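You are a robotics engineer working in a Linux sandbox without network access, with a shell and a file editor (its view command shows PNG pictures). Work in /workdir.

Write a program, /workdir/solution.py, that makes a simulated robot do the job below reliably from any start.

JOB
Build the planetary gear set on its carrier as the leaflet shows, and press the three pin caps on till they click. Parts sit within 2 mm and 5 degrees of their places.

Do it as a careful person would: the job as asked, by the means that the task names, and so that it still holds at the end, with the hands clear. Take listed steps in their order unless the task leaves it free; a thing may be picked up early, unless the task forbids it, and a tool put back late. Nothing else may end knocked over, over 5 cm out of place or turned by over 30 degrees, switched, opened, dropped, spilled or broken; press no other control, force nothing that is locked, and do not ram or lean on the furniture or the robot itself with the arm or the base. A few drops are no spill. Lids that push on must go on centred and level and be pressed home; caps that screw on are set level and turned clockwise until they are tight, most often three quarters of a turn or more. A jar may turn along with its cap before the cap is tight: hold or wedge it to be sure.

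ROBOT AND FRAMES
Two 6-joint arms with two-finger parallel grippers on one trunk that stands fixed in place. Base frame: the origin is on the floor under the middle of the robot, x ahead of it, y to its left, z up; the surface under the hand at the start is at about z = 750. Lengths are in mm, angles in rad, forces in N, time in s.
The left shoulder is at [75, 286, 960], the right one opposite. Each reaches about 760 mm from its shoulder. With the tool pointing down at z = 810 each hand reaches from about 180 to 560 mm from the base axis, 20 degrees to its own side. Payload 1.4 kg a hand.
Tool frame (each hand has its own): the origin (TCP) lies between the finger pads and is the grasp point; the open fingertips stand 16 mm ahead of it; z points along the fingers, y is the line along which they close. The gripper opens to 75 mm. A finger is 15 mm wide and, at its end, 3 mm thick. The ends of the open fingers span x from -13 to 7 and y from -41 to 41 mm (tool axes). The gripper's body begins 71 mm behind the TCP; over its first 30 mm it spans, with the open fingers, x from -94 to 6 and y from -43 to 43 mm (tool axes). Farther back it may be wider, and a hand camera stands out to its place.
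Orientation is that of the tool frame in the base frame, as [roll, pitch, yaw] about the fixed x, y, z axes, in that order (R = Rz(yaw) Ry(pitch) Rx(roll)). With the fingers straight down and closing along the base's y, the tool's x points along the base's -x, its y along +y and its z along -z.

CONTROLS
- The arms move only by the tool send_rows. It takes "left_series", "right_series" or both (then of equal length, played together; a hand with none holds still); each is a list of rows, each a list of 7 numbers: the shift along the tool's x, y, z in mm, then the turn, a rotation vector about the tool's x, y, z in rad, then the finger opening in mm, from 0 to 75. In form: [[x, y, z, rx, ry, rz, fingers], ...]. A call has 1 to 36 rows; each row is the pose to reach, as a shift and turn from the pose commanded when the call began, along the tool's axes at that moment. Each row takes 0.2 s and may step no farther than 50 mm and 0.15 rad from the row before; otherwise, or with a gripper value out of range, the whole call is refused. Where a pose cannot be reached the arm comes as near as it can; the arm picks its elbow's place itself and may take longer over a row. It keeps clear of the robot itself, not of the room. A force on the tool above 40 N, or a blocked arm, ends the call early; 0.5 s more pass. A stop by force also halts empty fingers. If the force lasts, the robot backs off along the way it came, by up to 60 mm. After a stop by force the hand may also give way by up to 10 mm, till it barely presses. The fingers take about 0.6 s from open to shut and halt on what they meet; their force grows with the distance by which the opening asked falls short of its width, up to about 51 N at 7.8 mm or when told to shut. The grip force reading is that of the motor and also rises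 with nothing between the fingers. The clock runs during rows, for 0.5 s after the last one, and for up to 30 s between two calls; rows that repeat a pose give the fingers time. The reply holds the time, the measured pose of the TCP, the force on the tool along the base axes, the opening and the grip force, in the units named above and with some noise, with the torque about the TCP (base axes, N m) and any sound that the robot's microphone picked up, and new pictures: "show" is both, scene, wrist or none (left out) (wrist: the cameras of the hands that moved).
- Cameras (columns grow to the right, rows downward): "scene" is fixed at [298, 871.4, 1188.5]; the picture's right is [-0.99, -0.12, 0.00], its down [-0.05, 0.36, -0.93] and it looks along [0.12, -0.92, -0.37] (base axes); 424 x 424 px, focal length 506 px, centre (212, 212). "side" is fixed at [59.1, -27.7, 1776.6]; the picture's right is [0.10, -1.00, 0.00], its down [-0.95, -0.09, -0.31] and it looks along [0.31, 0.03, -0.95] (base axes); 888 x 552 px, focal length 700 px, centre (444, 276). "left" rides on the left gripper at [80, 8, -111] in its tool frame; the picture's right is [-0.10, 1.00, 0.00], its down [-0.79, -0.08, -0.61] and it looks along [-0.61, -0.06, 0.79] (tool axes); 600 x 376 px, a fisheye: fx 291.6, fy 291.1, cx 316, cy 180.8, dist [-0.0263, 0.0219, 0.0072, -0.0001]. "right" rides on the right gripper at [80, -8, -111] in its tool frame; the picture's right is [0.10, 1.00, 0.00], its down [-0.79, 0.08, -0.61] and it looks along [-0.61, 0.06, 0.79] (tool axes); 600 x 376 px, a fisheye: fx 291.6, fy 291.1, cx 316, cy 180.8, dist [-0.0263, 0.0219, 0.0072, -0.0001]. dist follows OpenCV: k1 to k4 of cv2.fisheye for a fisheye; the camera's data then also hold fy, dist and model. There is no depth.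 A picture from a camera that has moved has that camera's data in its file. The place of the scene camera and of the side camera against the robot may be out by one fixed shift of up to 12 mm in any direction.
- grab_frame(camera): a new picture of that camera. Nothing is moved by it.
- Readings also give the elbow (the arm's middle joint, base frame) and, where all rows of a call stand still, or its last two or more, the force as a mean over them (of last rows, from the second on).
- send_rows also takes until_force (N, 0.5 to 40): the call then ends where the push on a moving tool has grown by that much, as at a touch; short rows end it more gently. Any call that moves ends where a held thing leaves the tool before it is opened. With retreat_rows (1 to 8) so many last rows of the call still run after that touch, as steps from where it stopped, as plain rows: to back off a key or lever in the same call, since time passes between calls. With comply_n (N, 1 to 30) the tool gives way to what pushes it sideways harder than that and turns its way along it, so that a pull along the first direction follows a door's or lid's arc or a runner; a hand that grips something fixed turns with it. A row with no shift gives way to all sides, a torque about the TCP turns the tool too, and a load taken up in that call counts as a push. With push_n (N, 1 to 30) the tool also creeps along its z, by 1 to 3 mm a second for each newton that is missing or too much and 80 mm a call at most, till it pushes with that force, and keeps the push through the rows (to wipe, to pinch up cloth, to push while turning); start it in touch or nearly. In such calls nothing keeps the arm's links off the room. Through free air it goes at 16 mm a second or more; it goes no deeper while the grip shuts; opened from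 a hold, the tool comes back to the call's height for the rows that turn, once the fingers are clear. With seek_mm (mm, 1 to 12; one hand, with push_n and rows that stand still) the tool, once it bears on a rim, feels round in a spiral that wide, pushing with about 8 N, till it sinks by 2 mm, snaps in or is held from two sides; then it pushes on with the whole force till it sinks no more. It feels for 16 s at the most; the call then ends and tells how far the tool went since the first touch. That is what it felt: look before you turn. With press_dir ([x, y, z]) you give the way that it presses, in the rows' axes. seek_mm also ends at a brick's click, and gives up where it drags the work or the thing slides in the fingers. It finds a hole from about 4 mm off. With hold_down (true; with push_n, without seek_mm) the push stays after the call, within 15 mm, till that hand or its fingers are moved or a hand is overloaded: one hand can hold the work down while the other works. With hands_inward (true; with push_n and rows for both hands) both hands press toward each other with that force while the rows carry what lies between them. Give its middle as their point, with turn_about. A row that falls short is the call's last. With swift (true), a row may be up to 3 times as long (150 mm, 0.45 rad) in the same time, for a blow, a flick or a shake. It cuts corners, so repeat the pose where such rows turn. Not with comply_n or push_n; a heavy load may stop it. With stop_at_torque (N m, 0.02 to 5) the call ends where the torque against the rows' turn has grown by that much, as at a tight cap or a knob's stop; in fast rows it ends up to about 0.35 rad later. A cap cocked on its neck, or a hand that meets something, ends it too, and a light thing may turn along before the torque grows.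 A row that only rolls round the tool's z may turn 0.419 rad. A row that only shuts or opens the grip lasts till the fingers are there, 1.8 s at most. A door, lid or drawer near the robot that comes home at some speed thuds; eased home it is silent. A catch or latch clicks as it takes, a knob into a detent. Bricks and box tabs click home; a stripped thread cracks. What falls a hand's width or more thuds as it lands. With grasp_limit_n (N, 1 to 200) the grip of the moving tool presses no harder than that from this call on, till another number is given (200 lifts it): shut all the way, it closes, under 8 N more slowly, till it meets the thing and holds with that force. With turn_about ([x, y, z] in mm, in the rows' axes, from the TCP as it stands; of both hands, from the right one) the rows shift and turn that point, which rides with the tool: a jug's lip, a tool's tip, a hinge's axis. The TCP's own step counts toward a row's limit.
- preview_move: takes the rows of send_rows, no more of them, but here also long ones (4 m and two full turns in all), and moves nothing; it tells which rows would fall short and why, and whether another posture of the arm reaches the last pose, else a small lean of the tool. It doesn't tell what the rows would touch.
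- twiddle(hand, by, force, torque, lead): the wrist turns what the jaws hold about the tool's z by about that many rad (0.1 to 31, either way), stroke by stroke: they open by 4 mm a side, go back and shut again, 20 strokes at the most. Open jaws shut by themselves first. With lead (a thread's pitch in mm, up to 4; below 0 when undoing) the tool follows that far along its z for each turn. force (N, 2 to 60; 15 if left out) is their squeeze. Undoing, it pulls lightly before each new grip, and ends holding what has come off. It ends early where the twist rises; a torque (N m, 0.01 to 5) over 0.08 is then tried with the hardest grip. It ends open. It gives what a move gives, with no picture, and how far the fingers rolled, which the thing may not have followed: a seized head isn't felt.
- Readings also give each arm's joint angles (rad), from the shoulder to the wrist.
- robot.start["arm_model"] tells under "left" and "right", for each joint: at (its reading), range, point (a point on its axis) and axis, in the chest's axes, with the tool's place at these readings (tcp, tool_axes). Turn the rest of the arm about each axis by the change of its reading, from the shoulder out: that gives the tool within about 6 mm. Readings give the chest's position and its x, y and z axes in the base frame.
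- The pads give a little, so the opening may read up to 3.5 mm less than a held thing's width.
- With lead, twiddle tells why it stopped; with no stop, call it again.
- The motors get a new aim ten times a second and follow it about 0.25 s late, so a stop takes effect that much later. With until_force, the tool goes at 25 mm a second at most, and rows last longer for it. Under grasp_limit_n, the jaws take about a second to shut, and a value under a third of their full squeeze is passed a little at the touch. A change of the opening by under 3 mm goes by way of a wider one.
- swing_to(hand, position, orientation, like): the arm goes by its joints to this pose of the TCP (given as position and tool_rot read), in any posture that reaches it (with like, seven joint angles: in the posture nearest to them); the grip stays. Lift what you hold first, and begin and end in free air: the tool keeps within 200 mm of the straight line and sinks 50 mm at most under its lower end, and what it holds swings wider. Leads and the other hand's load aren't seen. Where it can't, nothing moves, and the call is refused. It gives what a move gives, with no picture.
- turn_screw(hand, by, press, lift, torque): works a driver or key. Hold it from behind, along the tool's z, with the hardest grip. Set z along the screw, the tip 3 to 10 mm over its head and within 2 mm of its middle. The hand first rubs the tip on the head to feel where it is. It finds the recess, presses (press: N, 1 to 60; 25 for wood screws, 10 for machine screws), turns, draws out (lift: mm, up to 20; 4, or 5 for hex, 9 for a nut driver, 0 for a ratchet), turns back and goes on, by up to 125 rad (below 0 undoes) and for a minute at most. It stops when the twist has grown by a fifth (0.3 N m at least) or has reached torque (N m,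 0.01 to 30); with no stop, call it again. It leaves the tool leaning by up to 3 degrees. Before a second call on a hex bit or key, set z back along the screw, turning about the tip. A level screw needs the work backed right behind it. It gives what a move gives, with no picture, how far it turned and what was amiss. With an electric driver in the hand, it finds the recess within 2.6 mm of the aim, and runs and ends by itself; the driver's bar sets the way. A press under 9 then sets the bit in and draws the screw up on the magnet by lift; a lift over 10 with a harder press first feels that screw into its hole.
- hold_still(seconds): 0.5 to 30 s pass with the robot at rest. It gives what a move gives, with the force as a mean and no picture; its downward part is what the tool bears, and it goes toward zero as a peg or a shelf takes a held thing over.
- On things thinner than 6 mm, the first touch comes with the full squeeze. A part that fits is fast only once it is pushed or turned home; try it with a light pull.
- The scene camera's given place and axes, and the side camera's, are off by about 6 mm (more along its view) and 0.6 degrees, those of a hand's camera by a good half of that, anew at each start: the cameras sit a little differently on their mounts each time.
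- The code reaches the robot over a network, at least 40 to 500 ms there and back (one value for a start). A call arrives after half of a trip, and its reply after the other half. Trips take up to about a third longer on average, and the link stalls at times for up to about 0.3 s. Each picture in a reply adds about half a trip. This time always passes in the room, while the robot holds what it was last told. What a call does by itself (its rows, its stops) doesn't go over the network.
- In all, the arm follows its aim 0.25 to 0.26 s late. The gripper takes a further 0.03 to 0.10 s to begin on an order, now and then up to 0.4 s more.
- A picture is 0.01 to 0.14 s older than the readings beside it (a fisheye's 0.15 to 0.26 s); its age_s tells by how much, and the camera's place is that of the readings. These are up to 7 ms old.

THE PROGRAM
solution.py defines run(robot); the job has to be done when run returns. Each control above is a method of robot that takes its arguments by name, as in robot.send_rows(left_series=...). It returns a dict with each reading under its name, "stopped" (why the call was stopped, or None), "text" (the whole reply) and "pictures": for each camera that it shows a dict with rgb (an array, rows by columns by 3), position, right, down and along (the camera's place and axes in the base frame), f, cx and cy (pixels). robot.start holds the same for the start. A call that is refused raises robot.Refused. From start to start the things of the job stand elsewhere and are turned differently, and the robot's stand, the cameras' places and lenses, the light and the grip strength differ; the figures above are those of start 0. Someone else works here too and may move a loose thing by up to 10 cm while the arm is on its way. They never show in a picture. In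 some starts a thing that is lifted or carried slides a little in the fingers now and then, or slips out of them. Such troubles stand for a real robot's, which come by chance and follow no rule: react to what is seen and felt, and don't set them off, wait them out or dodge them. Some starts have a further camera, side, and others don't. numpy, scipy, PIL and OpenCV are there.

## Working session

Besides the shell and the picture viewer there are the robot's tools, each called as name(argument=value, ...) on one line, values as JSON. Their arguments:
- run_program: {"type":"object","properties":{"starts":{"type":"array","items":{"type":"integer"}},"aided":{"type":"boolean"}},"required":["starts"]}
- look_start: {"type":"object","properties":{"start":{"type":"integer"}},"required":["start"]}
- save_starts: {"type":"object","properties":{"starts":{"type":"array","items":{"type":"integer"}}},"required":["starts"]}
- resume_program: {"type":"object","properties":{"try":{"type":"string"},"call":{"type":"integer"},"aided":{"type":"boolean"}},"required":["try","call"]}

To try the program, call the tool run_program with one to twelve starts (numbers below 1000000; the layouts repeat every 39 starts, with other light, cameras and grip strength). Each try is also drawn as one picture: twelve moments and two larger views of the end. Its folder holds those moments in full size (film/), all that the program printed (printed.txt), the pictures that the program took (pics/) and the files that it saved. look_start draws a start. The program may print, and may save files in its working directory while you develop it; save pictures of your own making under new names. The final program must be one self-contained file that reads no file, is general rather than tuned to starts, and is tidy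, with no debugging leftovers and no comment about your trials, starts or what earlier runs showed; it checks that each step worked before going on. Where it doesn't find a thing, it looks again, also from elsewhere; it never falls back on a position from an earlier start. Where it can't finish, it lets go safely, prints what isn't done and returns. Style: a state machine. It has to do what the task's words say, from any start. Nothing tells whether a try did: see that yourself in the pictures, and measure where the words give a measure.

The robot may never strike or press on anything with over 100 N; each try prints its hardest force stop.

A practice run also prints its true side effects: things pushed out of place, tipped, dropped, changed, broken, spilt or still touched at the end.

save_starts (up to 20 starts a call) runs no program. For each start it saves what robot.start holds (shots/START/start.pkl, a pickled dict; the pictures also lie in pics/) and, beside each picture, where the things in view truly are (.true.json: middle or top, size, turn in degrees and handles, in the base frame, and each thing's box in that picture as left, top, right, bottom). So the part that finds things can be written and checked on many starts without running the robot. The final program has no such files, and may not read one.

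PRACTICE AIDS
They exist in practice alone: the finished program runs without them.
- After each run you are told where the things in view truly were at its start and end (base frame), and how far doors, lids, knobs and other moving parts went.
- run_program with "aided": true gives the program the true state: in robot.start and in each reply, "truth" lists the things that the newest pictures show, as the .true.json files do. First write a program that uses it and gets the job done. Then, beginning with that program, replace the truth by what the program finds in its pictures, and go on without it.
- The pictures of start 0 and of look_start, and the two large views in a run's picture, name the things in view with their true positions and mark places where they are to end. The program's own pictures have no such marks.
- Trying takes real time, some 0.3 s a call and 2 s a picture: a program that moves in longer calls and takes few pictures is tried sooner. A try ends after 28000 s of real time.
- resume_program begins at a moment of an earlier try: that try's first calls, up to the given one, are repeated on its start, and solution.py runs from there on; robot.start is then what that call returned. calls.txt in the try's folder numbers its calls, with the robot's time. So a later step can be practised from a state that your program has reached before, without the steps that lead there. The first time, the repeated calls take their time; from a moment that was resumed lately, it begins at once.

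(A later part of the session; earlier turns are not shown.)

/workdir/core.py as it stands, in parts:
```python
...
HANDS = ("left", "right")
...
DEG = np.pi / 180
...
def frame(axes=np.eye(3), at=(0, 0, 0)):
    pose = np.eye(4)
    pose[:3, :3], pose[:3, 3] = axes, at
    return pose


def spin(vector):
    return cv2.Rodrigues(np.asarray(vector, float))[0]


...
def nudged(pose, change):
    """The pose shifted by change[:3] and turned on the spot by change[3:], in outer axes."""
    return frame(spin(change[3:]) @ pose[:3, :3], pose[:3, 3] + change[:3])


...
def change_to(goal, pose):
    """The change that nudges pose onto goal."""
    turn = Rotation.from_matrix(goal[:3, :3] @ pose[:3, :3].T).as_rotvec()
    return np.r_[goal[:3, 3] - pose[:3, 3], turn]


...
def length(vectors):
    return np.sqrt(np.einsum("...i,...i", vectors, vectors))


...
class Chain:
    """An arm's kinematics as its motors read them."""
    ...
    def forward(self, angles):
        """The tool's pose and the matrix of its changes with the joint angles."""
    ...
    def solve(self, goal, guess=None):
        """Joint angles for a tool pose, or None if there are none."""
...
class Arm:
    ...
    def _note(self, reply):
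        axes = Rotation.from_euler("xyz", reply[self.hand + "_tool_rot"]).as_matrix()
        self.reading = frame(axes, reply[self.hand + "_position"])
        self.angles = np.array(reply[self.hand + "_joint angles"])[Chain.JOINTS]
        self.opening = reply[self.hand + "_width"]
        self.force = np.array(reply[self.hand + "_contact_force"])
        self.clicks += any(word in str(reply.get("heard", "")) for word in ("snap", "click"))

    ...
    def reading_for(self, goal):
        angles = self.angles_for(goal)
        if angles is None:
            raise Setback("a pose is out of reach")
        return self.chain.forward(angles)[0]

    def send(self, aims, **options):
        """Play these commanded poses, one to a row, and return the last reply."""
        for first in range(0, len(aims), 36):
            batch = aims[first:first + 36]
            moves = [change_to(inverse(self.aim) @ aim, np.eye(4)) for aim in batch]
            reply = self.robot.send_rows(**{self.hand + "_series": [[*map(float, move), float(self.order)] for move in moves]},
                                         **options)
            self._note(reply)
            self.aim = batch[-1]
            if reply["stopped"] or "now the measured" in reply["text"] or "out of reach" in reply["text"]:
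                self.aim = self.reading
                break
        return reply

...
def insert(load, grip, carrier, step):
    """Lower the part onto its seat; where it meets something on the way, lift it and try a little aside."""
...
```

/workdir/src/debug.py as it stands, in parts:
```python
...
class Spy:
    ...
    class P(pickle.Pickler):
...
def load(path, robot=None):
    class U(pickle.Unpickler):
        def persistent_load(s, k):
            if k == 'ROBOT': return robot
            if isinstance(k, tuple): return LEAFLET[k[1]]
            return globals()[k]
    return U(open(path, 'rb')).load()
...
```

```bash
cd /workdir && cat lib.py show.py zoom.py summ.py; cat runs/018_start131/calls.txt | head; ls runs/018_start131
```

```text
import glob,pickle,json,time,sys
from mont import mont
_src=''.join(open(f).read() for f in sorted(glob.glob('/workdir/src/[0-9]*.py')))
open('/workdir/core.py','w').write(_src)
from core import *
exec(open('/workdir/src/debug.py').read())
np.set_printoptions(precision=2,suppress=True,linewidth=170)
NAMES={'pinion washer':WASHER,'needle bearing':BEARING,'planet pinion':PLANET,'sun pinion':SUN,'ring gear':RING,'carrier spider':SPIDER,'pin cap':CAP,'planet carrier':CARRIER}
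def truth(s):
    th={}
    for f in glob.glob(f'/workdir/shots/{s%39}/pics/*.true.json'):
        for t in json.load(open(f))['things']:
            if t['name'] in NAMES: th[(t['name'],tuple(t['centre']))]=(NAMES[t['name']],np.array(t['centre']),t['yaw'],t['tilt'])
    return list(th.values())
def rawview(o,h):
    j=o['pictures'][h];T=frame(Rotation.from_euler('xyz',o[h+'_tool_rot']).as_matrix(),o[h+'_position'])
    C=frame(Rotation.from_matrix(np.array([j['right'],j['down'],j['along']]).T).as_matrix(),j['position'])
    return View(j,T,inverse(T)@C,o[h+'_width'])
def draw(view,items,scale=2,gamma=.65,crop=None):
    im=np.clip(255*(view.rgb[...,::-1]/255)**gamma,0,255).astype(np.uint8)
    im=cv2.resize(im,None,fx=scale,fy=scale,interpolation=cv2.INTER_CUBIC)
    for it in items:
        shape,pose=it[:2];txt=it[2] if len(it)>2 else ''
        p=trace_edges(view,shape.edges,shape.solids,pose)[0]
        for u in view.project(carry(pose,p)):
            u=np.round((u+.5)*scale-.5).astype(int);cv2.circle(im,tuple(map(int,u)),1 if scale>3 else 0,(255,0,255),-1)
        u=view.project(pose[:3,3])*scale
        if txt: cv2.putText(im,txt,(int(u[0])+12,int(u[1])),0,.4,(0,255,255))
    if crop: im=im[crop[1]*scale:crop[3]*scale,crop[0]*scale:crop[2]*scale]
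    return np.ascontiguousarray(im)
class Fake:
    def __init__(s,st): s.start=st
def replay(run):
    D=pickle.load(open(f'runs/{run}/log.pkl','rb'));W=World();A={h:Arm(Fake(D['start']),h,W) for h in HANDS}
    def view(h,i):
        o=D['LOG'][i]['o'];A[h]._note(o);return A[h].view_of(o['pictures'][h])
    return D,W,A,view
CARRIERS={}
def truth(s):
    th={}
    for f in glob.glob(f'/workdir/shots/{s%39}/pics/*.true.json'):
        for t in json.load(open(f))['things']:
            if t['name'] in NAMES: th[(t['name'],tuple(t['centre']))]=(NAMES[t['name']],np.array(t['centre']),t['yaw'],t['tilt'])
    return list(th.values())
#!/usr/bin/env python3
# show.py run [tag-substring|n:a-b] [scale] [raw]
import sys;sys.path.insert(0,'/workdir')
from lib import *
def views(run):
    d=run if '/' in run else (glob.glob(f'/workdir/runs/{run}')+glob.glob(f'/workdir/runs/{run}*'))[0]
    D=load(d+'/log.pkl');D['dir']=d;D['startno']=int(d.split('start')[-1].split('_')[0])
    if not os.path.exists(d+'/index.pkl'):
        pickle.dump({int(cv2.imread(f).sum(dtype=np.int64)):f for f in glob.glob(d+'/pics/*.png')},open(d+'/index.pkl','wb'))
    idx=pickle.load(open(d+'/index.pkl','rb'))
    D['VIEWS']=[Lazy(v,file=idx.get(v['lens'].get('sum'))) for v in D['VIEWS']];D['idx']=idx
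    return D
class Lazy(dict):
    def __missing__(v,k):
        if k!='view': raise KeyError(k)
        lens=v['lens'] if 'rgb' in v['lens'] else dict(v['lens'],rgb=cv2.imread(v['file'])[...,::-1])
        return View(lens,v['tool'],v['mount'],v['opening'])
if __name__=='__main__':
    a=sys.argv;V=views(a[1])['VIEWS'];sel=a[2] if len(a)>2 else ''
    if sel.startswith('n:'):
        rs=[list(map(int,r.split('-'))) for r in sel[2:].split(',')];V=[v for v in V if any(r[0]<=v['n']<=r[-1] for r in rs)]
    else: V=[v for v in V if sel in v['tag']]
    sc=int(a[3]) if len(a)>3 else 2;crop=(180,20,450,260) if 'full' not in a else (0,0,600,270)
    ims=[]
    for v in V[:12]:
        im=draw(v['view'],[] if 'raw' in a else v['items'],sc,crop=crop);cv2.putText(im,'%d %s'%(v['n'],v['tag']),(3,14),0,.5,(0,255,255));ims.append(im)
    print(len(V));mont(ims,'/workdir/v/a.png',cols=max(1,min(len(ims),1700//ims[0].shape[1])))
import sys;sys.path.insert(0,'/workdir')
from show import *
# zoom.py run n:a-b [step] : close crops round the held part
a=sys.argv;V=views(a[1])['VIEWS'];lo,hi=map(int,a[2].split('-'));V=[v for v in V if lo<=v['n']<=hi and v['items'] and v['tag'].startswith(('held','after','pre'))][::int(a[3]) if len(a)>3 else 1][:8]
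h=int(a[4]) if len(a)>4 else 65;ims=[]
for v in V:
    vw=v['view'];it=v['items'][-1 if v['tag'].startswith('after') else 0];u=vw.project(it[1][:3,3]+[0,0,it[0].height/3]).astype(int);x0=max(0,u[0]-h);y0=max(0,u[1]-h)
    im=cv2.resize(draw(vw,[] if 'raw' in a else [i[:2] for i in v['items']],4,crop=(x0,y0,x0+2*h,y0+2*h)),(400,400),interpolation=cv2.INTER_AREA);cv2.putText(im,'%d %s'%(v['n'],v['tag']),(3,14),0,.5,(0,255,255));ims.append(im)
mont(ims,'/workdir/v/a.png',cols=4)
import sys,glob,re
for d in sorted(glob.glob('runs/%s*'%sys.argv[1]),key=lambda d:int(d.split('start')[-1].split('_')[0])):
    out=[]
    for l in open(d+'/notes.txt'):
        w=l.split()
        if ' * STEP' in l:
            m=re.search(r'\] (left|right) lean (\S+)',l);out.append('|%s%s%s%s%s'%(w[4][:2],'' if len(sys.argv)<3 else '@'+w[0],m[1][0].upper(),m[2] if m[2]!='0' else '','v' if 'via' in l else ''))
        elif 'lowered to' in l: out.append('%.0f'%float(w[4]))
        elif 'SETBACK' in l: out.append('!'+''.join(x[0] for x in w[2:]))
        elif 'SURVEY' in l: out.append('SURVEY')
    s=' '.join(out);s=re.sub(r'( !\w+)(\1)+',r'\1*',s)
    print(d.split('start')[-1],s)
1 3.0 s send_rows
calls.txt
film
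film.png
log.pkl
notes.txt
pics
printed.txt
solution.py
```

```bash
cd /workdir && python3 summ.py 017; grep -h "TRIAL planet" runs/018_start1{17,20,21,35}/notes.txt | cut -c1-150 | grep -v direct
```

```text
78 |waR20 23 2 |waR -1 |waR10 24 24 24 24 24 24 23 24 23 1 |beR20 !tbinlt |beL -0 |beR10 -0 |beL20 -0 |suL 0 |plL 1 |plR 0 |plR20 0 |riL -1 |spL -1 |caL10 -0 |caR10 -0 |caR10 -1
79 |waL10 -1 |waL 22 0 |waL !r4sftarcnm* !tadngt*
80 |waL10 0 |waR 0 |waL 0 |beL -1 |beL 0 |beR -1 |suL10 0 |plL 0 |plL20 2 |plR !tpinlt !tadngt*
81 |waL 23 22 23 24 1 |waL 23 1 |waR20 35 23 24 23 24 23 24 23 24 23 !twdngi |waR20 35 24 23 23 23 -0 |beL 0 |beL 0 |beR20 0 |suL 0 |plL20 19 20 0 |plL 20 -0 |plR20 !tpinlt |plR20 19 1 !twioor*
82 |waRv |waL !twinlt |waL20 -0 |waL 23 23 22 23 23 23 22 22 21 22 !twdngi |waL10 34 35 23 23 23 23 22 2 |waL 0 |beL -1 |beL -0 |beR -1 |suL -1 |plRv |plL -0 |plR40v |plL 21 2 |plR20 20 20 21 21 22 20 21 22 21 21 !tpdngi |plR -0 |riL 19 21 20 -0 |spL 0 |caL 0 |caR20 0 |caR20 0
83 |waL 0 |waR 34 23 23 23 1 |waR 34 0 |beR20 33 0 |beL -1 |beR -1 |suL -0 |plR20 20 20 20 20 20 1 |plR10 20 2 |plR20 19 20 20 20 21 20 21 21 22 21 !tpdngi |plL30 18 18 18 19 19 19 19 19 19 19 !tpdngi |plR10 19 20 21 21 20 20 21 22 22 22 !tpdngi |plL30 -1 |riL 19 19 -2 |spL 12 12 13 13 13 12 12 12 12 12 !tsdngi |spL 12 13 13 12 13 13 13 13 12 12 !tsdngi |spL 12 12 12 12 13 12 13 12 12 12 !tsdngi |spL10 12 12 12 11 11 12 11 11 12 12 !tsdngi |spL 12 13 13 12 13 13 12 14 12 13 !tsdngi |spL 12 13 13 12 13 13 14 1 |caL10 -0 |caR10 0 SURVEY SURVEY SURVEY SURVEY
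84 |waR20 0 |waR 23 1 |waR 22 22 22 23 22 22 22 22 22 22 !twdngi |waR 0 |beL 32 -1 |beL -0 |beR -0 |suL10 -0 |plR20 19 20 21 21 22 22 21 23 22 22 !tpdngi |plR20 -1 |plR -0 |plL10 20 0 |riL -2 |spL !tsinlt |spL -1 |caR20 1 |caR20 0 |caR20 0
85 |waRv |waL 0 |waL 23 1 |waL 22 1 |beL20 1 |beL -0 |beL20 1 |suL -0 |plL10 19 0 |plL30 0 |plL -1 |riL -2 |spL -0 |caL -0 |caL10 -0 |caL20 6 1
88 |waL20 !tadngt |waR20v |waL 22 1 |waL20 -1 |waLv |waL 0 |beL20 0 |beL20 1 |beL 1 |suL30 !tadngt |suL20 0 |plL 0 |plL10 !tadngt |plL20 22 23 24 23 24 24 24 24 26 25 !tpdngi |plL20 22 22 23 24 24 24 25 25 25 24 !tpdngi |plL50 20 20 20 20 20 20 19 -1 |plL -1 |riL 21 20 -2 |spL !tadngt*
90 |waRv |waL20 22 22 1 |waR 0 |waR 35 2 |beR30 33 0 |beL10 0 |beR 33 1 |suL20 -0 |plR30 !tphso |plL20 19 0 |plL10 20 -0 |plR 18 -1 |riL10 -1 |spR20 6 5 6 5 6 6 6 6 4 6 !tsdngi !tadngt |spR20 -1 |caR30 1 |caR20 -1 |caR50v |caR10 6 -2
99 |waL10 34 1 |waR 35 24 23 23 23 22 23 23 23 22 !twdngi |waR 22 1 SURVEY SURVEY SURVEY SURVEY
104 |waL 0 |waRv |waL -0 |waL 22 23 23 23 23 0 |beL20 0 |beR20v |beL -1 |beL -0 |suL -1 |plL 19 19 1 |plL20 0 |plL30 20 20 -0 |riL 22 20 0 |spL -2 |caL 0 |caL10 1 SURVEY !tadngt SURVEY SURVEY SURVEY
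309 * TRIAL planet scoop 9 0.0 h0 19.1 h 19.6 [ 0.89 -1.96] [-0.1  -3.67] [ 4.5 -1.4  2.3]
315 * TRIAL planet star6 1 0.0 h0 18.3 h 5.7 [0.03 1.62] [0.03 1.78] [-1.3  0.3 -1.4]
323 * TRIAL planet peck 2 0.0 h0 18.9 h 16.0 [ 1.71 -0.82] [0.38 0.38] [ 0.3  0.3 -0.3]
333 * TRIAL planet star2 9 0.0 h0 18.4 h 18.2 [2.93 0.51] [ 3.86 -1.06] [1.9 0.2 6.2]
343 * TRIAL planet nut 9 0.0 h0 18.3 h 18.6 [-0.2  -3.04] [ 1.8  -2.71] [ 4.1 -1.   5.1]
367 * TRIAL planet spiral 1 0.0 h0 18.1 h 6.3 [-0.98  0.26] [-0.39  0.23] [ 1.8 -1.6 -0.3]
380 * TRIAL planet scoop 9 0.0 h0 18.7 h 18.7 [ 3.04 -1.22] [ 3.63 -0.82] [1.8 0.3 2.2]
388 * TRIAL planet star6 9 0.0 h0 18.8 h 19.2 [ 3.05 -1.53] [ 3.35 -1.82] [ 4.6 -3.5  3.5]
405 * TRIAL planet peck 9 0.0 h0 18.6 h 18.5 [3.14 0.17] [ 4.01 -1.92] [1.2 0.  5.9]
411 * TRIAL planet star2 1 0.0 h0 18.4 h 4.5 [0.62 1.57] [-0.07  0.84] [-0.1  0.7 -0.3]
425 * TRIAL planet nut 9 0.0 h0 18.7 h 18.5 [-1.11 -1.36] [ 0.61 -3.55] [-1.9  1.5  3.4]
434 * TRIAL planet spiral 9 0.0 h0 18.4 h 18.7 [ 2.2  -0.72] [ 2.6  -2.41] [ 2.8 -1.6  4. ]
354 * TRIAL planet star2 9 0.0 h0 17.6 h 17.9 [1.96 0.54] [3.01 0.21] [-2.9  1.3  3. ]
371 * TRIAL planet nut 9 0.0 h0 18.0 h 19.0 [ 1.75 -1.89] [ 3.43 -2.5 ] [ 2.3 -1.4  5. ]
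387 * TRIAL planet peck 4 0.0 h0 17.9 h 7.7 [3.95 0.16] [1.58 1.63] [ 0.2 -1.2  0.2]
396 * TRIAL planet star6 9 0.0 h0 17.8 h 18.1 [3.87 0.47] [ 4.19 -1.44] [ 2.6 -0.7  5.5]
405 * TRIAL planet scoop 9 0.0 h0 17.9 h 18.0 [4.03 0.21] [ 4.27 -0.35] [-0.2  0.3  3.3]
414 * TRIAL planet spiral 9 0.0 h0 17.8 h 18.1 [ 3.93 -0.73] [ 3.85 -1.52] [ 1.3 -0.5  4.7]
424 * TRIAL planet star2 9 0.0 h0 17.8 h 17.8 [ 3.68 -1.79] [ 3.43 -2.61] [0.  0.4 5.3]
433 * TRIAL planet nut 9 0.0 h0 18.2 h 17.9 [ 2.06 -2.05] [ 2.22 -1.92] [-3.2  2.3  2.6]
450 * TRIAL planet peck 4 0.0 h0 17.5 h 4.4 [ 3.95 -1.48] [ 1.16 -1.  ] [ 2.5  0.2 -0.9]
457 * TRIAL planet star6 1 0.0 h0 17.5 h 3.6 [ 1.26 -0.38] [0.97 0.37] [ 2.8 -1.1  0.5]
470 * TRIAL planet scoop 9 0.0 h0 17.8 h 17.9 [3.88 0.37] [4.96 0.86] [-4.9  3.2  2.9]
491 * TRIAL planet spiral 9 0.0 h0 17.5 h 17.7 [ 4.14 -0.  ] [4.54 1.03] [-1.   0.4  3.5]
326 * TRIAL planet nut 1 29.999999999999996 h0 19.4 h 9.3 [1.29 1.2 ] [0.46 1.46] [ 0.8  1.  -0.6]
349 * TRIAL planet peck 9 29.999999999999996 h0 18.7 h 17.7 [3.91 4.5 ] [3.28 3.26] [-0.4  1.   7.5]
359 * TRIAL planet spiral 9 29.999999999999996 h0 18.4 h 18.4 [4.93 2.75] [5.72 2.76] [-0.5  0.   5.1]
368 * TRIAL planet scoop 9 29.999999999999996 h0 18.7 h 18.8 [2.85 1.77] [5.83 3.01] [0.9 0.9 4. ]
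377 * TRIAL planet star2 9 29.999999999999996 h0 18.7 h 18.5 [2.44 1.28] [6.04 2.21] [0.  0.7 3.7]
387 * TRIAL planet star6 1 29.999999999999996 h0 18.8 h 8.8 [3.14 1.6 ] [1.91 0.88] [-4.5 -4.2  0.1]
414 * TRIAL planet nut 2 29.999999999999996 h0 18.8 h 10.8 [-1.55  1.19] [0.28 2.12] [ 5.   3.7 -0.8]
422 * TRIAL planet peck 1 29.999999999999996 h0 18.3 h 10.7 [0.66 3.29] [2.51 2.01] [-0.7  0.8 -0.3]
428 * TRIAL planet spiral 1 29.999999999999996 h0 18.5 h 4.1 [0.76 3.89] [1.26 1.94] [ 1.7  0.8 -0.8]
437 * TRIAL planet scoop 9 29.999999999999996 h0 18.7 h 18.5 [2.61 3.77] [4.61 4.6 ] [-1.6 -0.9  4.7]
443 * TRIAL planet star2 1 29.999999999999996 h0 18.7 h 3.1 [1.31 2.34] [1.01 2.23] [ 3.3  3.2 -1.1]
353 * TRIAL planet spiral 9 20.0 h0 20.8 h 20.7 [ 0.65 -0.26] [ 0.37 -0.17] [-5.8  2.9  4.8]
368 * TRIAL planet peck 9 20.0 h0 21.3 h 21.2 [0.39 1.04] [0.55 0.87] [-0.9 -0.8  3.5]
376 * TRIAL planet nut 9 20.0 h0 21.0 h 21.0 [-0.12 -0.27] [ 0.55 -0.32] [-3.4  1.7  3.2]
384 * TRIAL planet star2 9 20.0 h0 20.9 h 20.7 [ 0.1 -0.7] [ 0.53 -0.78] [-1.   0.   4.6]
392 * TRIAL planet star6 9 20.0 h0 20.6 h 20.8 [-0.99  0.28] [0.88 0.25] [0.7 0.4 6.3]
399 * TRIAL planet scoop 9 20.0 h0 21.4 h 21.2 [-0.86 -1.24] [ 0.46 -0.93] [-2.   1.2  3. ]
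406 * TRIAL planet spiral 9 20.0 h0 21.4 h 21.2 [-0.46  0.98] [ 0.1  -0.11] [-1.4  0.3  3.8]
421 * TRIAL planet peck 9 20.0 h0 21.0 h 21.2 [ 0.79 -1.01] [ 0.88 -1.07] [ 0.  -0.9  2.8]
429 * TRIAL planet nut 9 20.0 h0 20.6 h 20.6 [ 0.55 -1.49] [ 0.76 -1.66] [-0.1  0.5  8.8]
436 * TRIAL planet star2 9 20.0 h0 21.2 h 21.3 [0.8  0.78] [ 1.16 -0.6 ] [-2.2  0.3  4.3]
444 * TRIAL planet star6 9 20.0 h0 20.8 h 20.8 [0.48 0.28] [ 1.11 -0.1 ] [-3.1  1.8  4.1]
451 * TRIAL planet scoop 9 20.0 h0 21.1 h 21.0 [ 0.95 -0.93] [ 0.97 -1.24] [-4.5  2.   3. ]
548 * TRIAL planet star6 9 0.0 h0 18.0 h 18.1 [ 2.15 -0.85] [ 2.29 -2.2 ] [2.8 0.  5. ]
556 * TRIAL planet nut 9 0.0 h0 18.0 h 18.1 [2.44 0.76] [ 3.7  -0.71] [1.1 0.2 4. ]
566 * TRIAL planet scoop 9 0.0 h0 17.8 h 17.9 [-0.82  0.47] [ 1.64 -1.87] [ 3.1 -0.9  5.3]
574 * TRIAL planet spiral 9 0.0 h0 18.0 h 18.2 [ 2.1  -1.01] [ 2.66 -2.68] [2.2 0.  4.4]
591 * TRIAL planet peck 9 0.0 h0 17.8 h 17.7 [ 1.84 -0.21] [3.07 2.24] [-0.2  0.7  5.5]
597 * TRIAL planet star2 1 0.0 h0 17.7 h 3.9 [0.12 1.25] [-0.06  1.52] [0.5 0.4 0.3]
605 * TRIAL planet star6 9 0.0 h0 18.0 h 17.6 [ 2.77 -0.01] [ 2.66 -2.77] [-1.7  0.5  3.6]
611 * TRIAL planet nut 1 0.0 h0 17.7 h 6.7 [ 1.05 -0.41] [-0.24  0.49] [0.7 0.2 0. ]
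619 * TRIAL planet scoop 9 0.0 h0 17.7 h 17.9 [ 1.31 -3.19] [ 2.07 -3.67] [2.2 0.3 5.5]
627 * TRIAL planet spiral 9 0.0 h0 18.0 h 18.2 [ 2.72 -1.11] [ 3.19 -2.61] [ 4.1 -0.1  3. ]
640 * TRIAL planet peck 3 0.0 h0 18.2 h 11.3 [ 0.11 -2.88] [ 0.16 -1.37] [-0.1  0.  -0.6]
648 * TRIAL planet star2 9 0.0 h0 18.1 h 18.0 [2.33 0.38] [ 2.87 -0.79] [0.5 1.5 4.5]
```

```bash
cd /workdir && grep -n "held planet" -c runs/018_start117/notes.txt; python3 show.py 018_start117 "planet" 3 raw
```

```text
0
7
```

View /workdir/v/a.png

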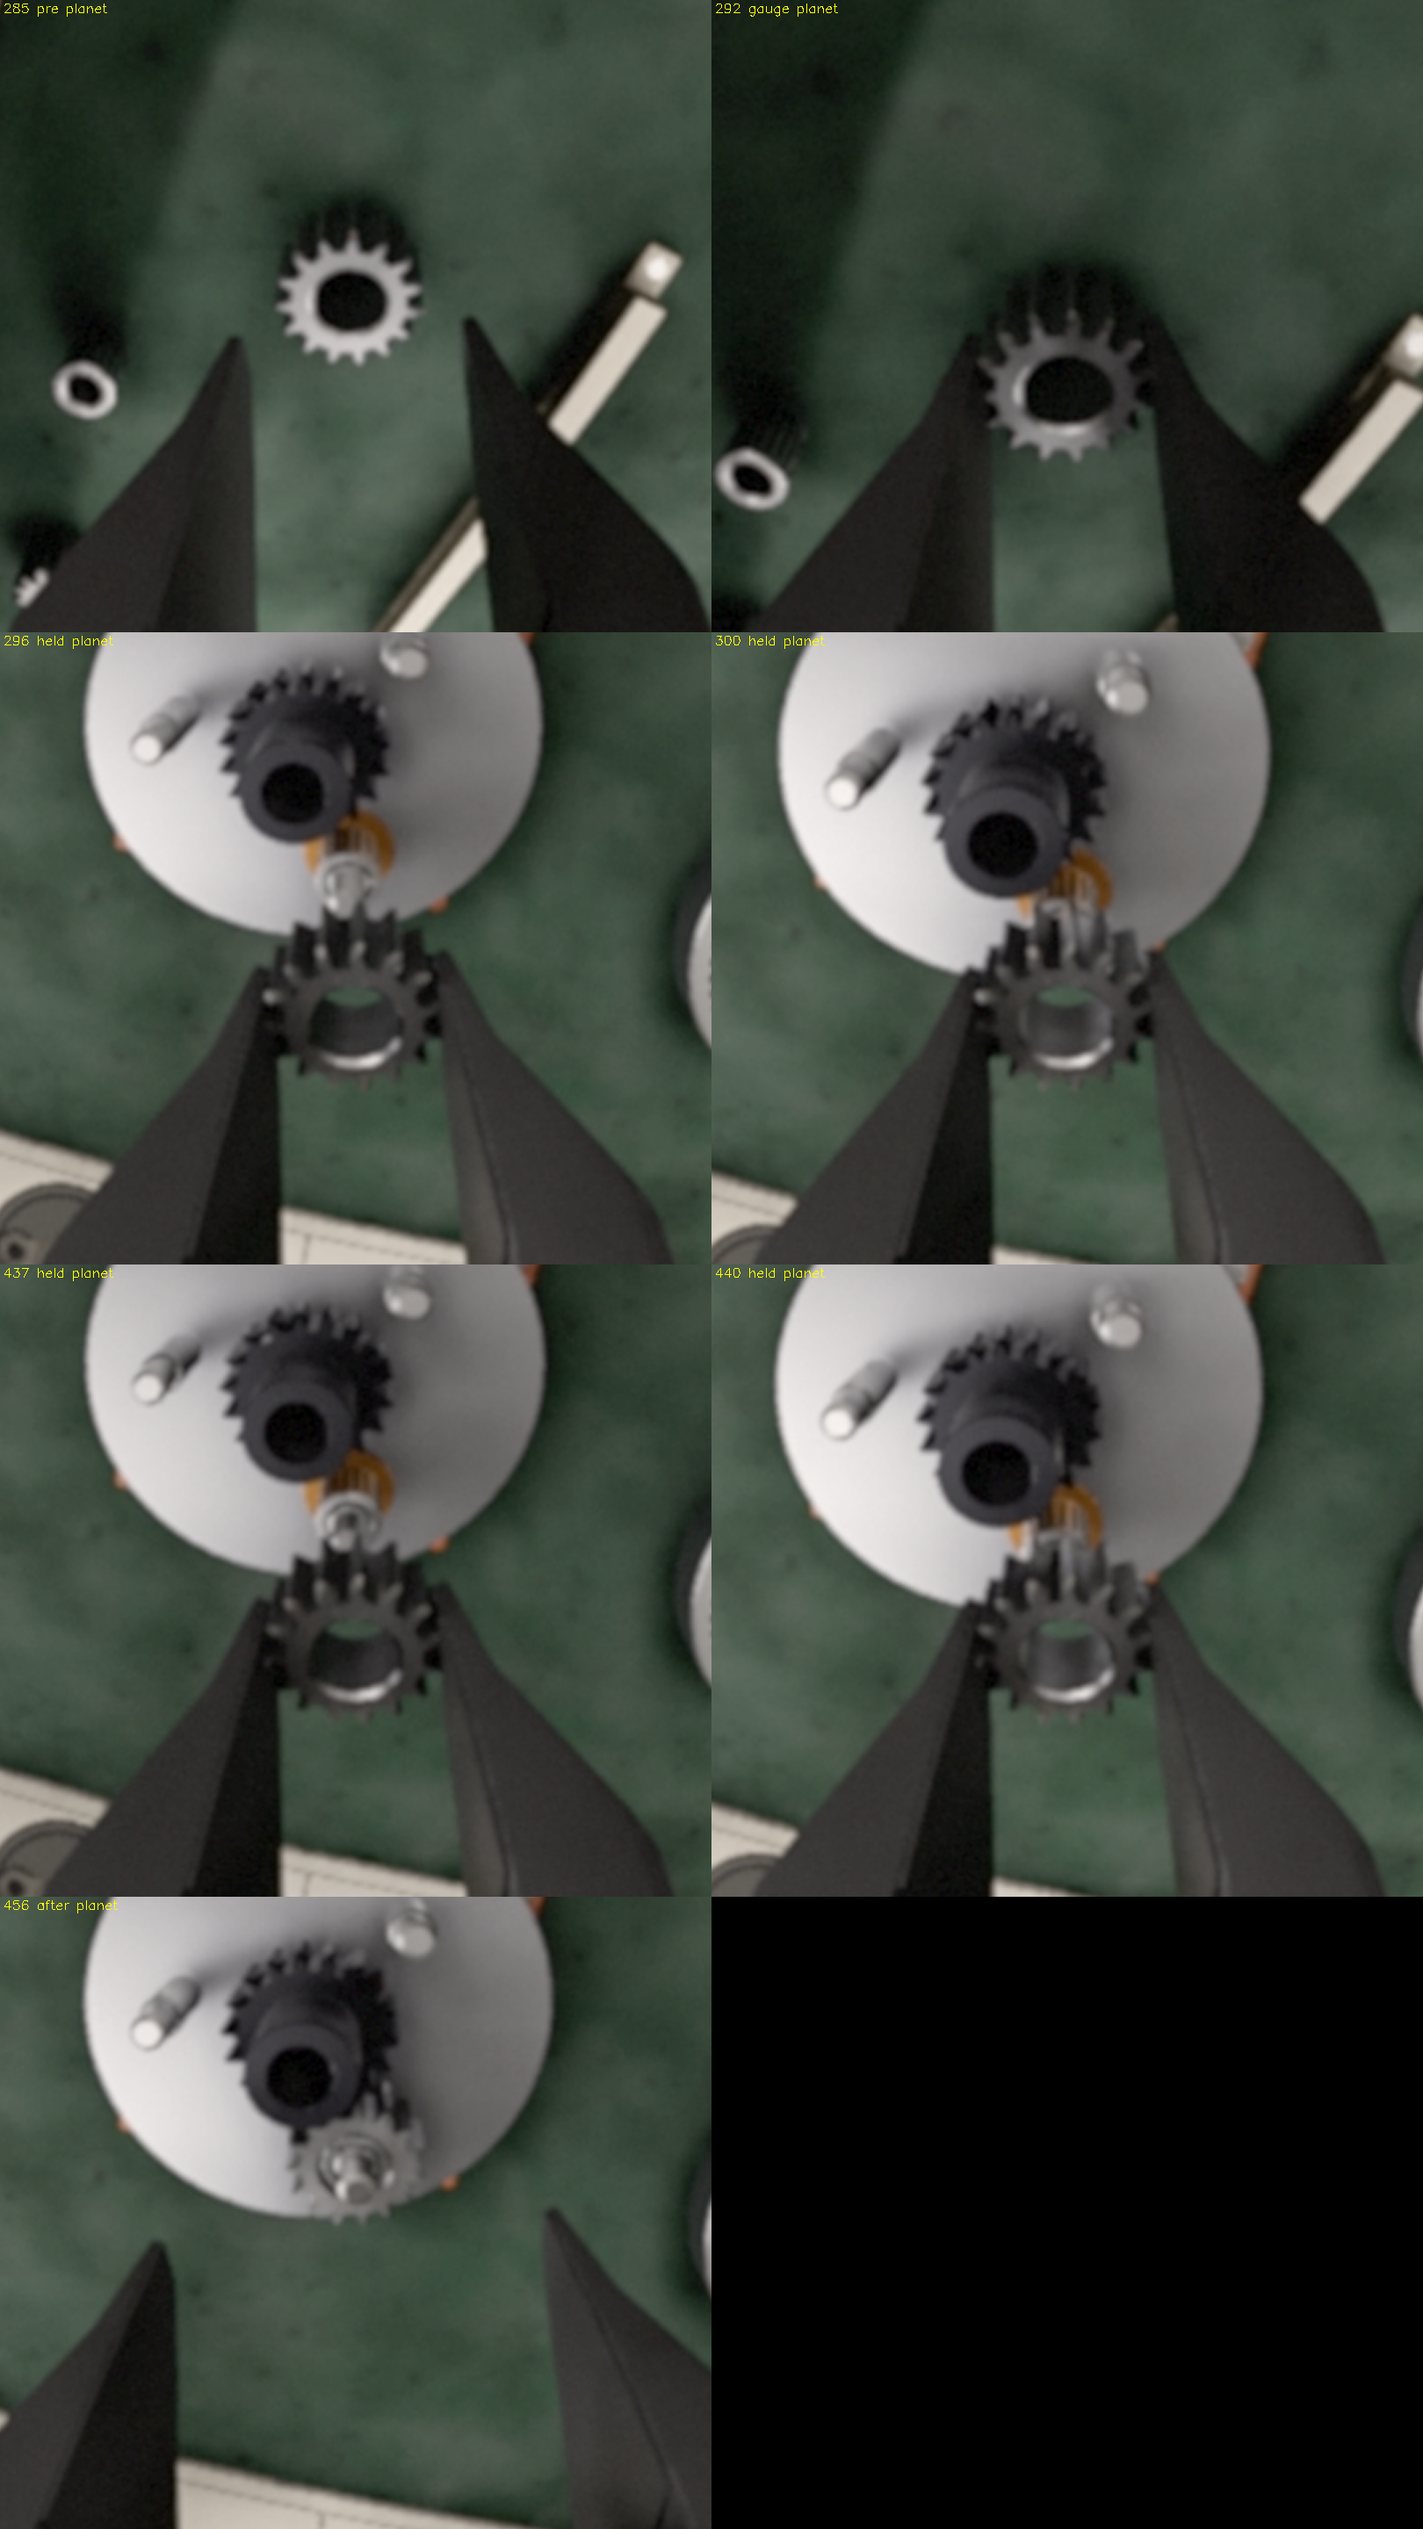

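```bash
cd /workdir && cat > stiff.py <<'E'
from show import *
rows=[]
for run in sys.argv[1:]:
    D=load(f'runs/{run}/log.pkl');st=D['start']
    ch={h:Chain(st,h) for h in HANDS}
    rd=lambda o,h: frame(Rotation.from_euler('xyz',o[h+'_tool_rot']).as_matrix(),o[h+'_position'])
    aim={h:rd(st,h) for h in HANDS};R=[]
    for e in D['LOG']:
        o=e['o']
        for h in HANDS:
            s=e['kw'].get(h+'_series')
            if not s: continue
            r=np.array(s[-1]);aim[h]=aim[h]@frame(spin(r[3:6]),r[:3])
            if o['stopped'] or 'now the measured' in o['text'] or 'out of reach' in o['text']: aim[h]=rd(o,h);continue
            q=np.array(o[h+'_joint angles'])[Chain.JOINTS];P,J=ch[h].forward(q)
            d=change_to(aim[h],rd(o,h));dq=np.linalg.solve(J,d)
            w=np.r_[o[h+'_contact_force'],np.array(o[h+'_torque'])*1000];tau=J.T@w/1000
            R.append(np.r_[dq,tau,d,w,q])
    R=np.array(R);rows.append(R)
    print(run,len(R))
    for j in range(6):
        x,y=R[:,j],R[:,6+j];ok=abs(x)<0.1
        k,b=np.polyfit(x[ok],y[ok],1);print('  j',j,'K %.1f b %.2f'%(-k,b),'corr %.2f'%np.corrcoef(x[ok],y[ok])[0,1],'sd dq %.4f tau %.2f res %.2f'%(x[ok].std(),y[ok].std(),(y-k*x-b)[ok].std()))
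E
timeout 600 python3 stiff.py 018_start120 018_start121 018_start135 017_start83
```

```text
018_start120 630
  j 0 K 3.4 b 0.01 corr -0.06 sd dq 0.0043 tau 0.26 res 0.26
  j 1 K 16.7 b -0.93 corr -0.23 sd dq 0.0171 tau 1.22 res 1.19
  j 2 K 23.8 b -0.33 corr -0.43 sd dq 0.0177 tau 0.99 res 0.89
  j 3 K 1.0 b 0.11 corr -0.04 sd dq 0.0274 tau 0.69 res 0.69
  j 4 K 5.8 b -0.02 corr -0.38 sd dq 0.0067 tau 0.10 res 0.10
  j 5 K 1.9 b 0.01 corr -0.18 sd dq 0.0065 tau 0.07 res 0.07
018_start121 616
  j 0 K 22.8 b -0.03 corr -0.20 sd dq 0.0025 tau 0.29 res 0.28
  j 1 K 67.9 b -0.10 corr -0.63 sd dq 0.0102 tau 1.10 res 0.85
  j 2 K 52.4 b -0.13 corr -0.59 sd dq 0.0105 tau 0.93 res 0.75
  j 3 K -3.7 b -0.02 corr 0.09 sd dq 0.0137 tau 0.56 res 0.56
  j 4 K 2.4 b -0.01 corr -0.11 sd dq 0.0046 tau 0.10 res 0.10
  j 5 K 1.8 b 0.01 corr -0.12 sd dq 0.0040 tau 0.06 res 0.06
018_start135 795
  j 0 K 14.6 b -0.04 corr -0.17 sd dq 0.0027 tau 0.23 res 0.23
  j 1 K 63.2 b -0.55 corr -0.71 sd dq 0.0116 tau 1.03 res 0.73
  j 2 K 45.0 b 0.06 corr -0.61 sd dq 0.0115 tau 0.85 res 0.67
  j 3 K 0.2 b 0.10 corr -0.01 sd dq 0.0162 tau 0.44 res 0.44
  j 4 K 2.5 b -0.00 corr -0.13 sd dq 0.0051 tau 0.10 res 0.10
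  j 5 K 4.3 b 0.00 corr -0.42 sd dq 0.0058 tau 0.06 res 0.05
017_start83 1538
  j 0 K 42.2 b -0.02 corr -0.60 sd dq 0.0054 tau 0.38 res 0.31
  j 1 K 59.2 b -0.18 corr -0.72 sd dq 0.0128 tau 1.05 res 0.73
  j 2 K 27.3 b -0.03 corr -0.42 sd dq 0.0132 tau 0.87 res 0.79
  j 3 K 6.1 b 0.01 corr -0.19 sd dq 0.0171 tau 0.56 res 0.55
  j 4 K 8.7 b 0.01 corr -0.74 sd dq 0.0131 tau 0.16 res 0.10
  j 5 K 3.3 b -0.00 corr -0.24 sd dq 0.0054 tau 0.07 res 0.07
```

```bash
cd /workdir && cat > stiff.py <<'E'
from show import *
def series(run):
    D=load(f'runs/{run}/log.pkl');st=D['start']
    ch={h:Chain(st,h) for h in HANDS}
    rd=lambda o,h: frame(Rotation.from_euler('xyz',o[h+'_tool_rot']).as_matrix(),o[h+'_position'])
    aim={h:rd(st,h) for h in HANDS};R=[]
    for e in D['LOG']:
        o=e['o']
        for h in HANDS:
            s=e['kw'].get(h+'_series')
            if not s: continue
            r=np.array(s[-1]);aim[h]=aim[h]@frame(spin(r[3:6]),r[:3])
            if o['stopped'] or 'now the measured' in o['text'] or 'out of reach' in o['text']: aim[h]=rd(o,h);continue
            q=np.array(o[h+'_joint angles'])[Chain.JOINTS];P,J=ch[h].forward(q)
            d=change_to(aim[h],rd(o,h));qa=ch[h].solve(nudged(P,d),q)
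            if qa is None: continue
            w=np.r_[o[h+'_contact_force'],np.array(o[h+'_torque'])*1000];tau=J.T@w/1000
            R.append(dict(n=e['n'],h=h,dq=qa-q,tau=tau,d=d,w=w,q=q,p=P[:3,3],J=J))
    return R
if __name__=='__main__':
  for run in sys.argv[1:]:
    R=series(run);P=[(a,b) for a,b in zip(R,R[1:]) if a['h']==b['h'] and length(a['p']-b['p'])<20 and a['q'][2]>.7]
    print(run,len(P))
    for j in range(6):
        x=np.array([b['dq'][j]-a['dq'][j] for a,b in P]);y=np.array([b['tau'][j]-a['tau'][j] for a,b in P])
        print('  j',j,'K %.1f / %.1f'%(-x@y/(x@x),-y@y/(x@y)),'corr %.2f'%np.corrcoef(x,y)[0,1],'sd dq %.4f tau %.2f'%(x.std(),y.std()))
E
timeout 600 python3 stiff.py 018_start120 018_start121 018_start135 017_start83
python3 - <<'E'
import sys;sys.path.insert(0,'/workdir')
from stiff import *
for r in series('018_start120'):
    if 388<=r['n']<=416: print(r['n'],r['p'],'lead',r['d'][:3],r['d'][3:]/DEG,'dq',r['dq']*100,'tau',r['tau'],'F',r['w'][:3])
E
```

```text
018_start120 405
  j 0 K 14.9 / 1792.0 corr -0.09 sd dq 0.0021 tau 0.34
  j 1 K 58.9 / 205.1 corr -0.54 sd dq 0.0110 tau 1.21
  j 2 K 42.2 / 227.5 corr -0.43 sd dq 0.0120 tau 1.17
  j 3 K 6.4 / 377.7 corr -0.13 sd dq 0.0180 tau 0.88
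  j 4 K 6.5 / 192.3 corr -0.18 sd dq 0.0037 tau 0.13
  j 5 K 1.5 / 257.8 corr -0.08 sd dq 0.0055 tau 0.11
018_start121 540
  j 0 K -5.8 / -7357.1 corr 0.03 sd dq 0.0019 tau 0.38
  j 1 K 48.7 / 255.7 corr -0.44 sd dq 0.0092 tau 1.02
  j 2 K 55.9 / 276.1 corr -0.45 sd dq 0.0090 tau 1.12
  j 3 K -4.3 / -1047.8 corr 0.06 sd dq 0.0118 tau 0.79
  j 4 K 1.9 / 640.3 corr -0.06 sd dq 0.0037 tau 0.13
  j 5 K 2.9 / 167.5 corr -0.13 sd dq 0.0035 tau 0.08
018_start135 715
  j 0 K 5.2 / 3150.7 corr -0.04 sd dq 0.0023 tau 0.29
  j 1 K 60.6 / 144.1 corr -0.65 sd dq 0.0104 tau 0.97
  j 2 K 60.7 / 174.3 corr -0.59 sd dq 0.0092 tau 0.95
  j 3 K -1.3 / -1228.6 corr 0.03 sd dq 0.0137 tau 0.54
  j 4 K 1.3 / 610.3 corr -0.05 sd dq 0.0043 tau 0.12
  j 5 K 3.0 / 76.0 corr -0.20 sd dq 0.0047 tau 0.07
017_start83 1291
  j 0 K 13.0 / 2464.9 corr -0.07 sd dq 0.0020 tau 0.36
  j 1 K 68.6 / 136.1 corr -0.71 sd dq 0.0122 tau 1.17
  j 2 K 53.6 / 205.9 corr -0.51 sd dq 0.0109 tau 1.14
  j 3 K -0.5 / -4382.9 corr 0.01 sd dq 0.0162 tau 0.74
  j 4 K 6.1 / 159.8 corr -0.20 sd dq 0.0046 tau 0.14
  j 5 K 3.1 / 212.5 corr -0.12 sd dq 0.0039 tau 0.10
388 [474.32  81.18 811.76] lead [-3.93 -1.37 18.28] [ 0.28  0.03 -0.44] dq [ 0.77 -2.73 -2.07  5.06  0.42  0.  ] tau [ 0.66  1.09  0.86  0.33 -0.2   0.04] F [-2.1 -0.6 -1.9]
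389 [476.31  79.21 818.94] lead [-6.03 -0.37 15.98] [ 0.27  0.7  -0.04] dq [ 0.55 -2.34 -1.71  5.38 -0.09  0.49] tau [ 0.06  0.98  1.73  1.47  0.06 -0.28] F [-5.6  3.  -0.3]
390 [476.66  80.09 817.51] lead [-6.63 -0.37 11.57] [ 0.27  0.7  -0.15] dq [ 0.61 -2.45  0.26  3.51 -0.08  0.35] tau [-0.27  0.13  0.51  0.54  0.09 -0.05] F [-1.8  1.5  0.4]
391 [476.89  79.98 817.24] lead [-6.33 -0.27  7.65] [ 0.36  0.79 -0.15] dq [ 0.59 -1.72  0.43  2.82 -0.01  0.33] tau [ 0.18 -0.91  0.44  1.16 -0.1  -0.13] F [-4.1  1.7  3.4]
392 [476.63  80.77 817.33] lead [-6.63 -1.17  3.83] [ 0.44  1.07 -0.26] dq [ 0.77 -0.59 -0.14  2.76 -0.09  0.32] tau [-0.24 -1.93 -0.63  0.55 -0.02 -0.02] F [-1.   1.   4.9]
393 [476.97  78.99 817.37] lead [-7.03  0.33  3.23] [0.66 1.33 0.67] dq [ 0.48 -0.53  0.04  3.13  0.07  1.65] tau [ 0.12 -1.9  -0.99  0.04 -0.17 -0.01] F [ 0.1 -0.3  4.1]
394 [476.81  78.37 816.88] lead [-6.43  0.83  3.93] [0.75 1.06 0.49] dq [ 0.48 -0.89  0.36  2.8   0.41  1.34] tau [ 0.14 -0.18  1.18  1.58 -0.05 -0.27] F [-5.6  2.8  2.4]
395 [476.72  78.85 817.27] lead [-6.83  0.43  3.63] [0.9  0.99 0.55] dq [ 0.67 -1.01  0.69  2.6   0.7   1.63] tau [-0.12 -2.67 -1.72 -0.33 -0.08  0.04] F [ 1.9 -0.7  5.3]
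396 [476.74  78.58 816.92] lead [-6.93  0.73  3.53] [0.3  1.13 0.48] dq [ 0.28 -1.42  1.61  1.86 -0.37  1.12] tau [-0.23 -2.87 -1.94 -0.48 -0.03  0.01] F [ 2.6 -0.7  5.5]
397 [477.94  80.6  818.17] lead [-6.31 -0.85 12.54] [ 0.63  0.88 -0.63] dq [ 0.88 -0.91 -2.94  5.7   0.31 -0.22] tau [-0.1   1.08  0.8   0.3   0.02  0.01] F [-1.3  0.8 -1.9]
398 [478.67  80.79 820.79] lead [-6.91 -0.65 14.94] [ 0.52  0.82 -0.41] dq [ 0.82 -1.75 -2.27  5.71  0.18  0.12] tau [-0.24  1.47  1.39  0.82  0.1  -0.05] F [-3.1  2.1 -2.1]
399 [478.09  80.02 817.76] lead [-6.71 -0.45 10.84] [ 0.52  0.77 -0.29] dq [ 0.77 -1.87 -0.42  3.9   0.22  0.26] tau [ 0.3  -0.78 -0.34  0.11 -0.11 -0.  ] F [-0.3 -0.5  1.8]
400 [478.04  80.05 817.76] lead [-6.51 -0.35  7.07] [ 0.63  1.   -0.35] dq [ 0.74 -0.79 -0.96  3.8   0.21  0.14] tau [ 0.05  0.21  1.08  1.3  -0.04 -0.09] F [-4.5  2.2  1.2]
401 [478.01  80.06 817.69] lead [-6.81 -0.55  3.21] [ 0.74  1.06 -0.35] dq [ 0.85 -0.43 -0.11  2.78  0.34  0.24] tau [-0.11 -1.65 -0.63  0.37 -0.06 -0.02] F [-0.5  0.5  4. ]
402 [477.56  79.53 817.07] lead [-6.21  0.25  2.81] [0.63 1.11 0.17] dq [ 0.51 -0.37 -0.05  2.67  0.13  0.81] tau [-0.12 -1.85 -1.04 -0.07 -0.02 -0.04] F [ 0.9 -0.1  3.8]
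403 [478.5   79.9  816.91] lead [-6.91 -0.25  3.31] [0.51 1.28 0.4 ] dq [ 0.53 -0.42 -0.12  2.97 -0.19  1.22] tau [ 0.46 -0.77  0.35  1.02 -0.18 -0.11] F [-3.7  1.   2.9]
404 [479.11  79.68 817.91] lead [-7.21 -0.25  3.11] [0.12 1.27 0.85] dq [ 0.29 -1.27  1.61  1.81 -0.8   1.78] tau [-0.1  -1.5  -0.52  0.37 -0.05 -0.03] F [-0.9  0.7  3.6]
405 [479.02  79.87 817.6 ] lead [-7.11  0.05  3.11] [0.4  1.1  0.68] dq [ 0.44 -1.37  1.77  1.7  -0.22  1.63] tau [-0.05 -1.43 -0.61  0.22 -0.04 -0.05] F [-0.2  0.3  3.3]
406 [476.91  78.99 817.73] lead [-6.96  0.25 12.5 ] [0.27 1.14 0.44] dq [ 0.36 -1.93 -0.99  4.95 -0.42  1.12] tau [-0.33  0.45  0.69  0.54  0.19 -0.12] F [-1.8  1.8 -0.3]
407 [476.19  79.22 818.11] lead [-6.36  0.25 16.7 ] [0.16 0.73 0.26] dq [ 0.37 -2.87 -0.95  5.13 -0.29  0.82] tau [-0.24 -0.13 -0.9  -1.03  0.07  0.1 ] F [ 4.  -1.5 -1. ]
408 [476.76  78.96 817.69] lead [-6.36  0.35 12.4 ] [0.23 0.88 0.26] dq [ 0.35 -2.23 -0.44  4.26 -0.28  0.81] tau [ 0.09 -1.41 -0.98 -0.26 -0.06  0.05] F [ 1.3 -0.9  2.7]
409 [477.14  79.82 817.62] lead [-6.76 -0.05  8.3 ] [0.23 0.88 0.15] dq [ 0.47 -2.07  0.9   2.77 -0.28  0.73] tau [-0.1  -1.1  -0.45  0.19  0.01 -0.04] F [-0.2  0.4  2.6]
410 [476.95  79.54 817.05] lead [-6.66 -0.05  4.5 ] [0.41 1.07 0.15] dq [ 0.51 -1.1   0.58  2.53 -0.14  0.78] tau [-0.4  -1.46 -0.57  0.29  0.08  0.  ] F [-0.3  1.   3.5]
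411 [477.23  79.02 817.69] lead [-6.76  0.45  4.4 ] [0.58 0.94 0.78] dq [ 0.48 -1.57  1.48  2.06  0.22  1.85] tau [-0.34 -2.54 -1.6  -0.27 -0.01  0.01] F [ 2.  -0.2  5.1]
412 [476.41  77.56 817.09] lead [-6.36  1.55  4.4 ] [0.61 1.01 0.44] dq [ 0.28 -1.33  1.03  2.39  0.22  1.05] tau [-0.09 -2.69 -2.21 -0.92 -0.12  0.1 ] F [ 4.1 -1.9  4.6]
413 [477.72  79.62 817.  ] lead [-7.16 -0.05  4.8 ] [0.72 1.05 0.56] dq [ 0.67 -1.2   0.62  2.82  0.37  1.65] tau [-0.3  -0.71  0.63  1.26  0.09 -0.21] F [-4.   2.9  3.1]
414 [476.95  78.72 817.18] lead [-6.56  0.75  4.3 ] [0.83 1.09 0.39] dq [ 0.55 -0.77  0.    3.14  0.51  1.23] tau [-0.05 -2.33 -1.43 -0.21 -0.12  0.01] F [ 1.3 -0.5  4.7]
415 [478.3   79.51 817.78] lead [-6.97 -1.45 12.82] [ 0.83  0.87 -0.55] dq [ 1.14 -0.96 -2.96  5.92  0.63  0.18] tau [-0.32  0.31  0.88  0.94  0.14 -0.11] F [-3.1  2.4  0.5]
416 [477.82  77.95 819.06] lead [-6.97 -0.55 16.92] [ 0.6   0.8  -0.15] dq [ 0.83 -1.88 -2.81  6.42  0.33  0.57] tau [ 0.44 -0.25 -1.03 -1.19 -0.19  0.16] F [ 4.  -3.2 -0.9]
```

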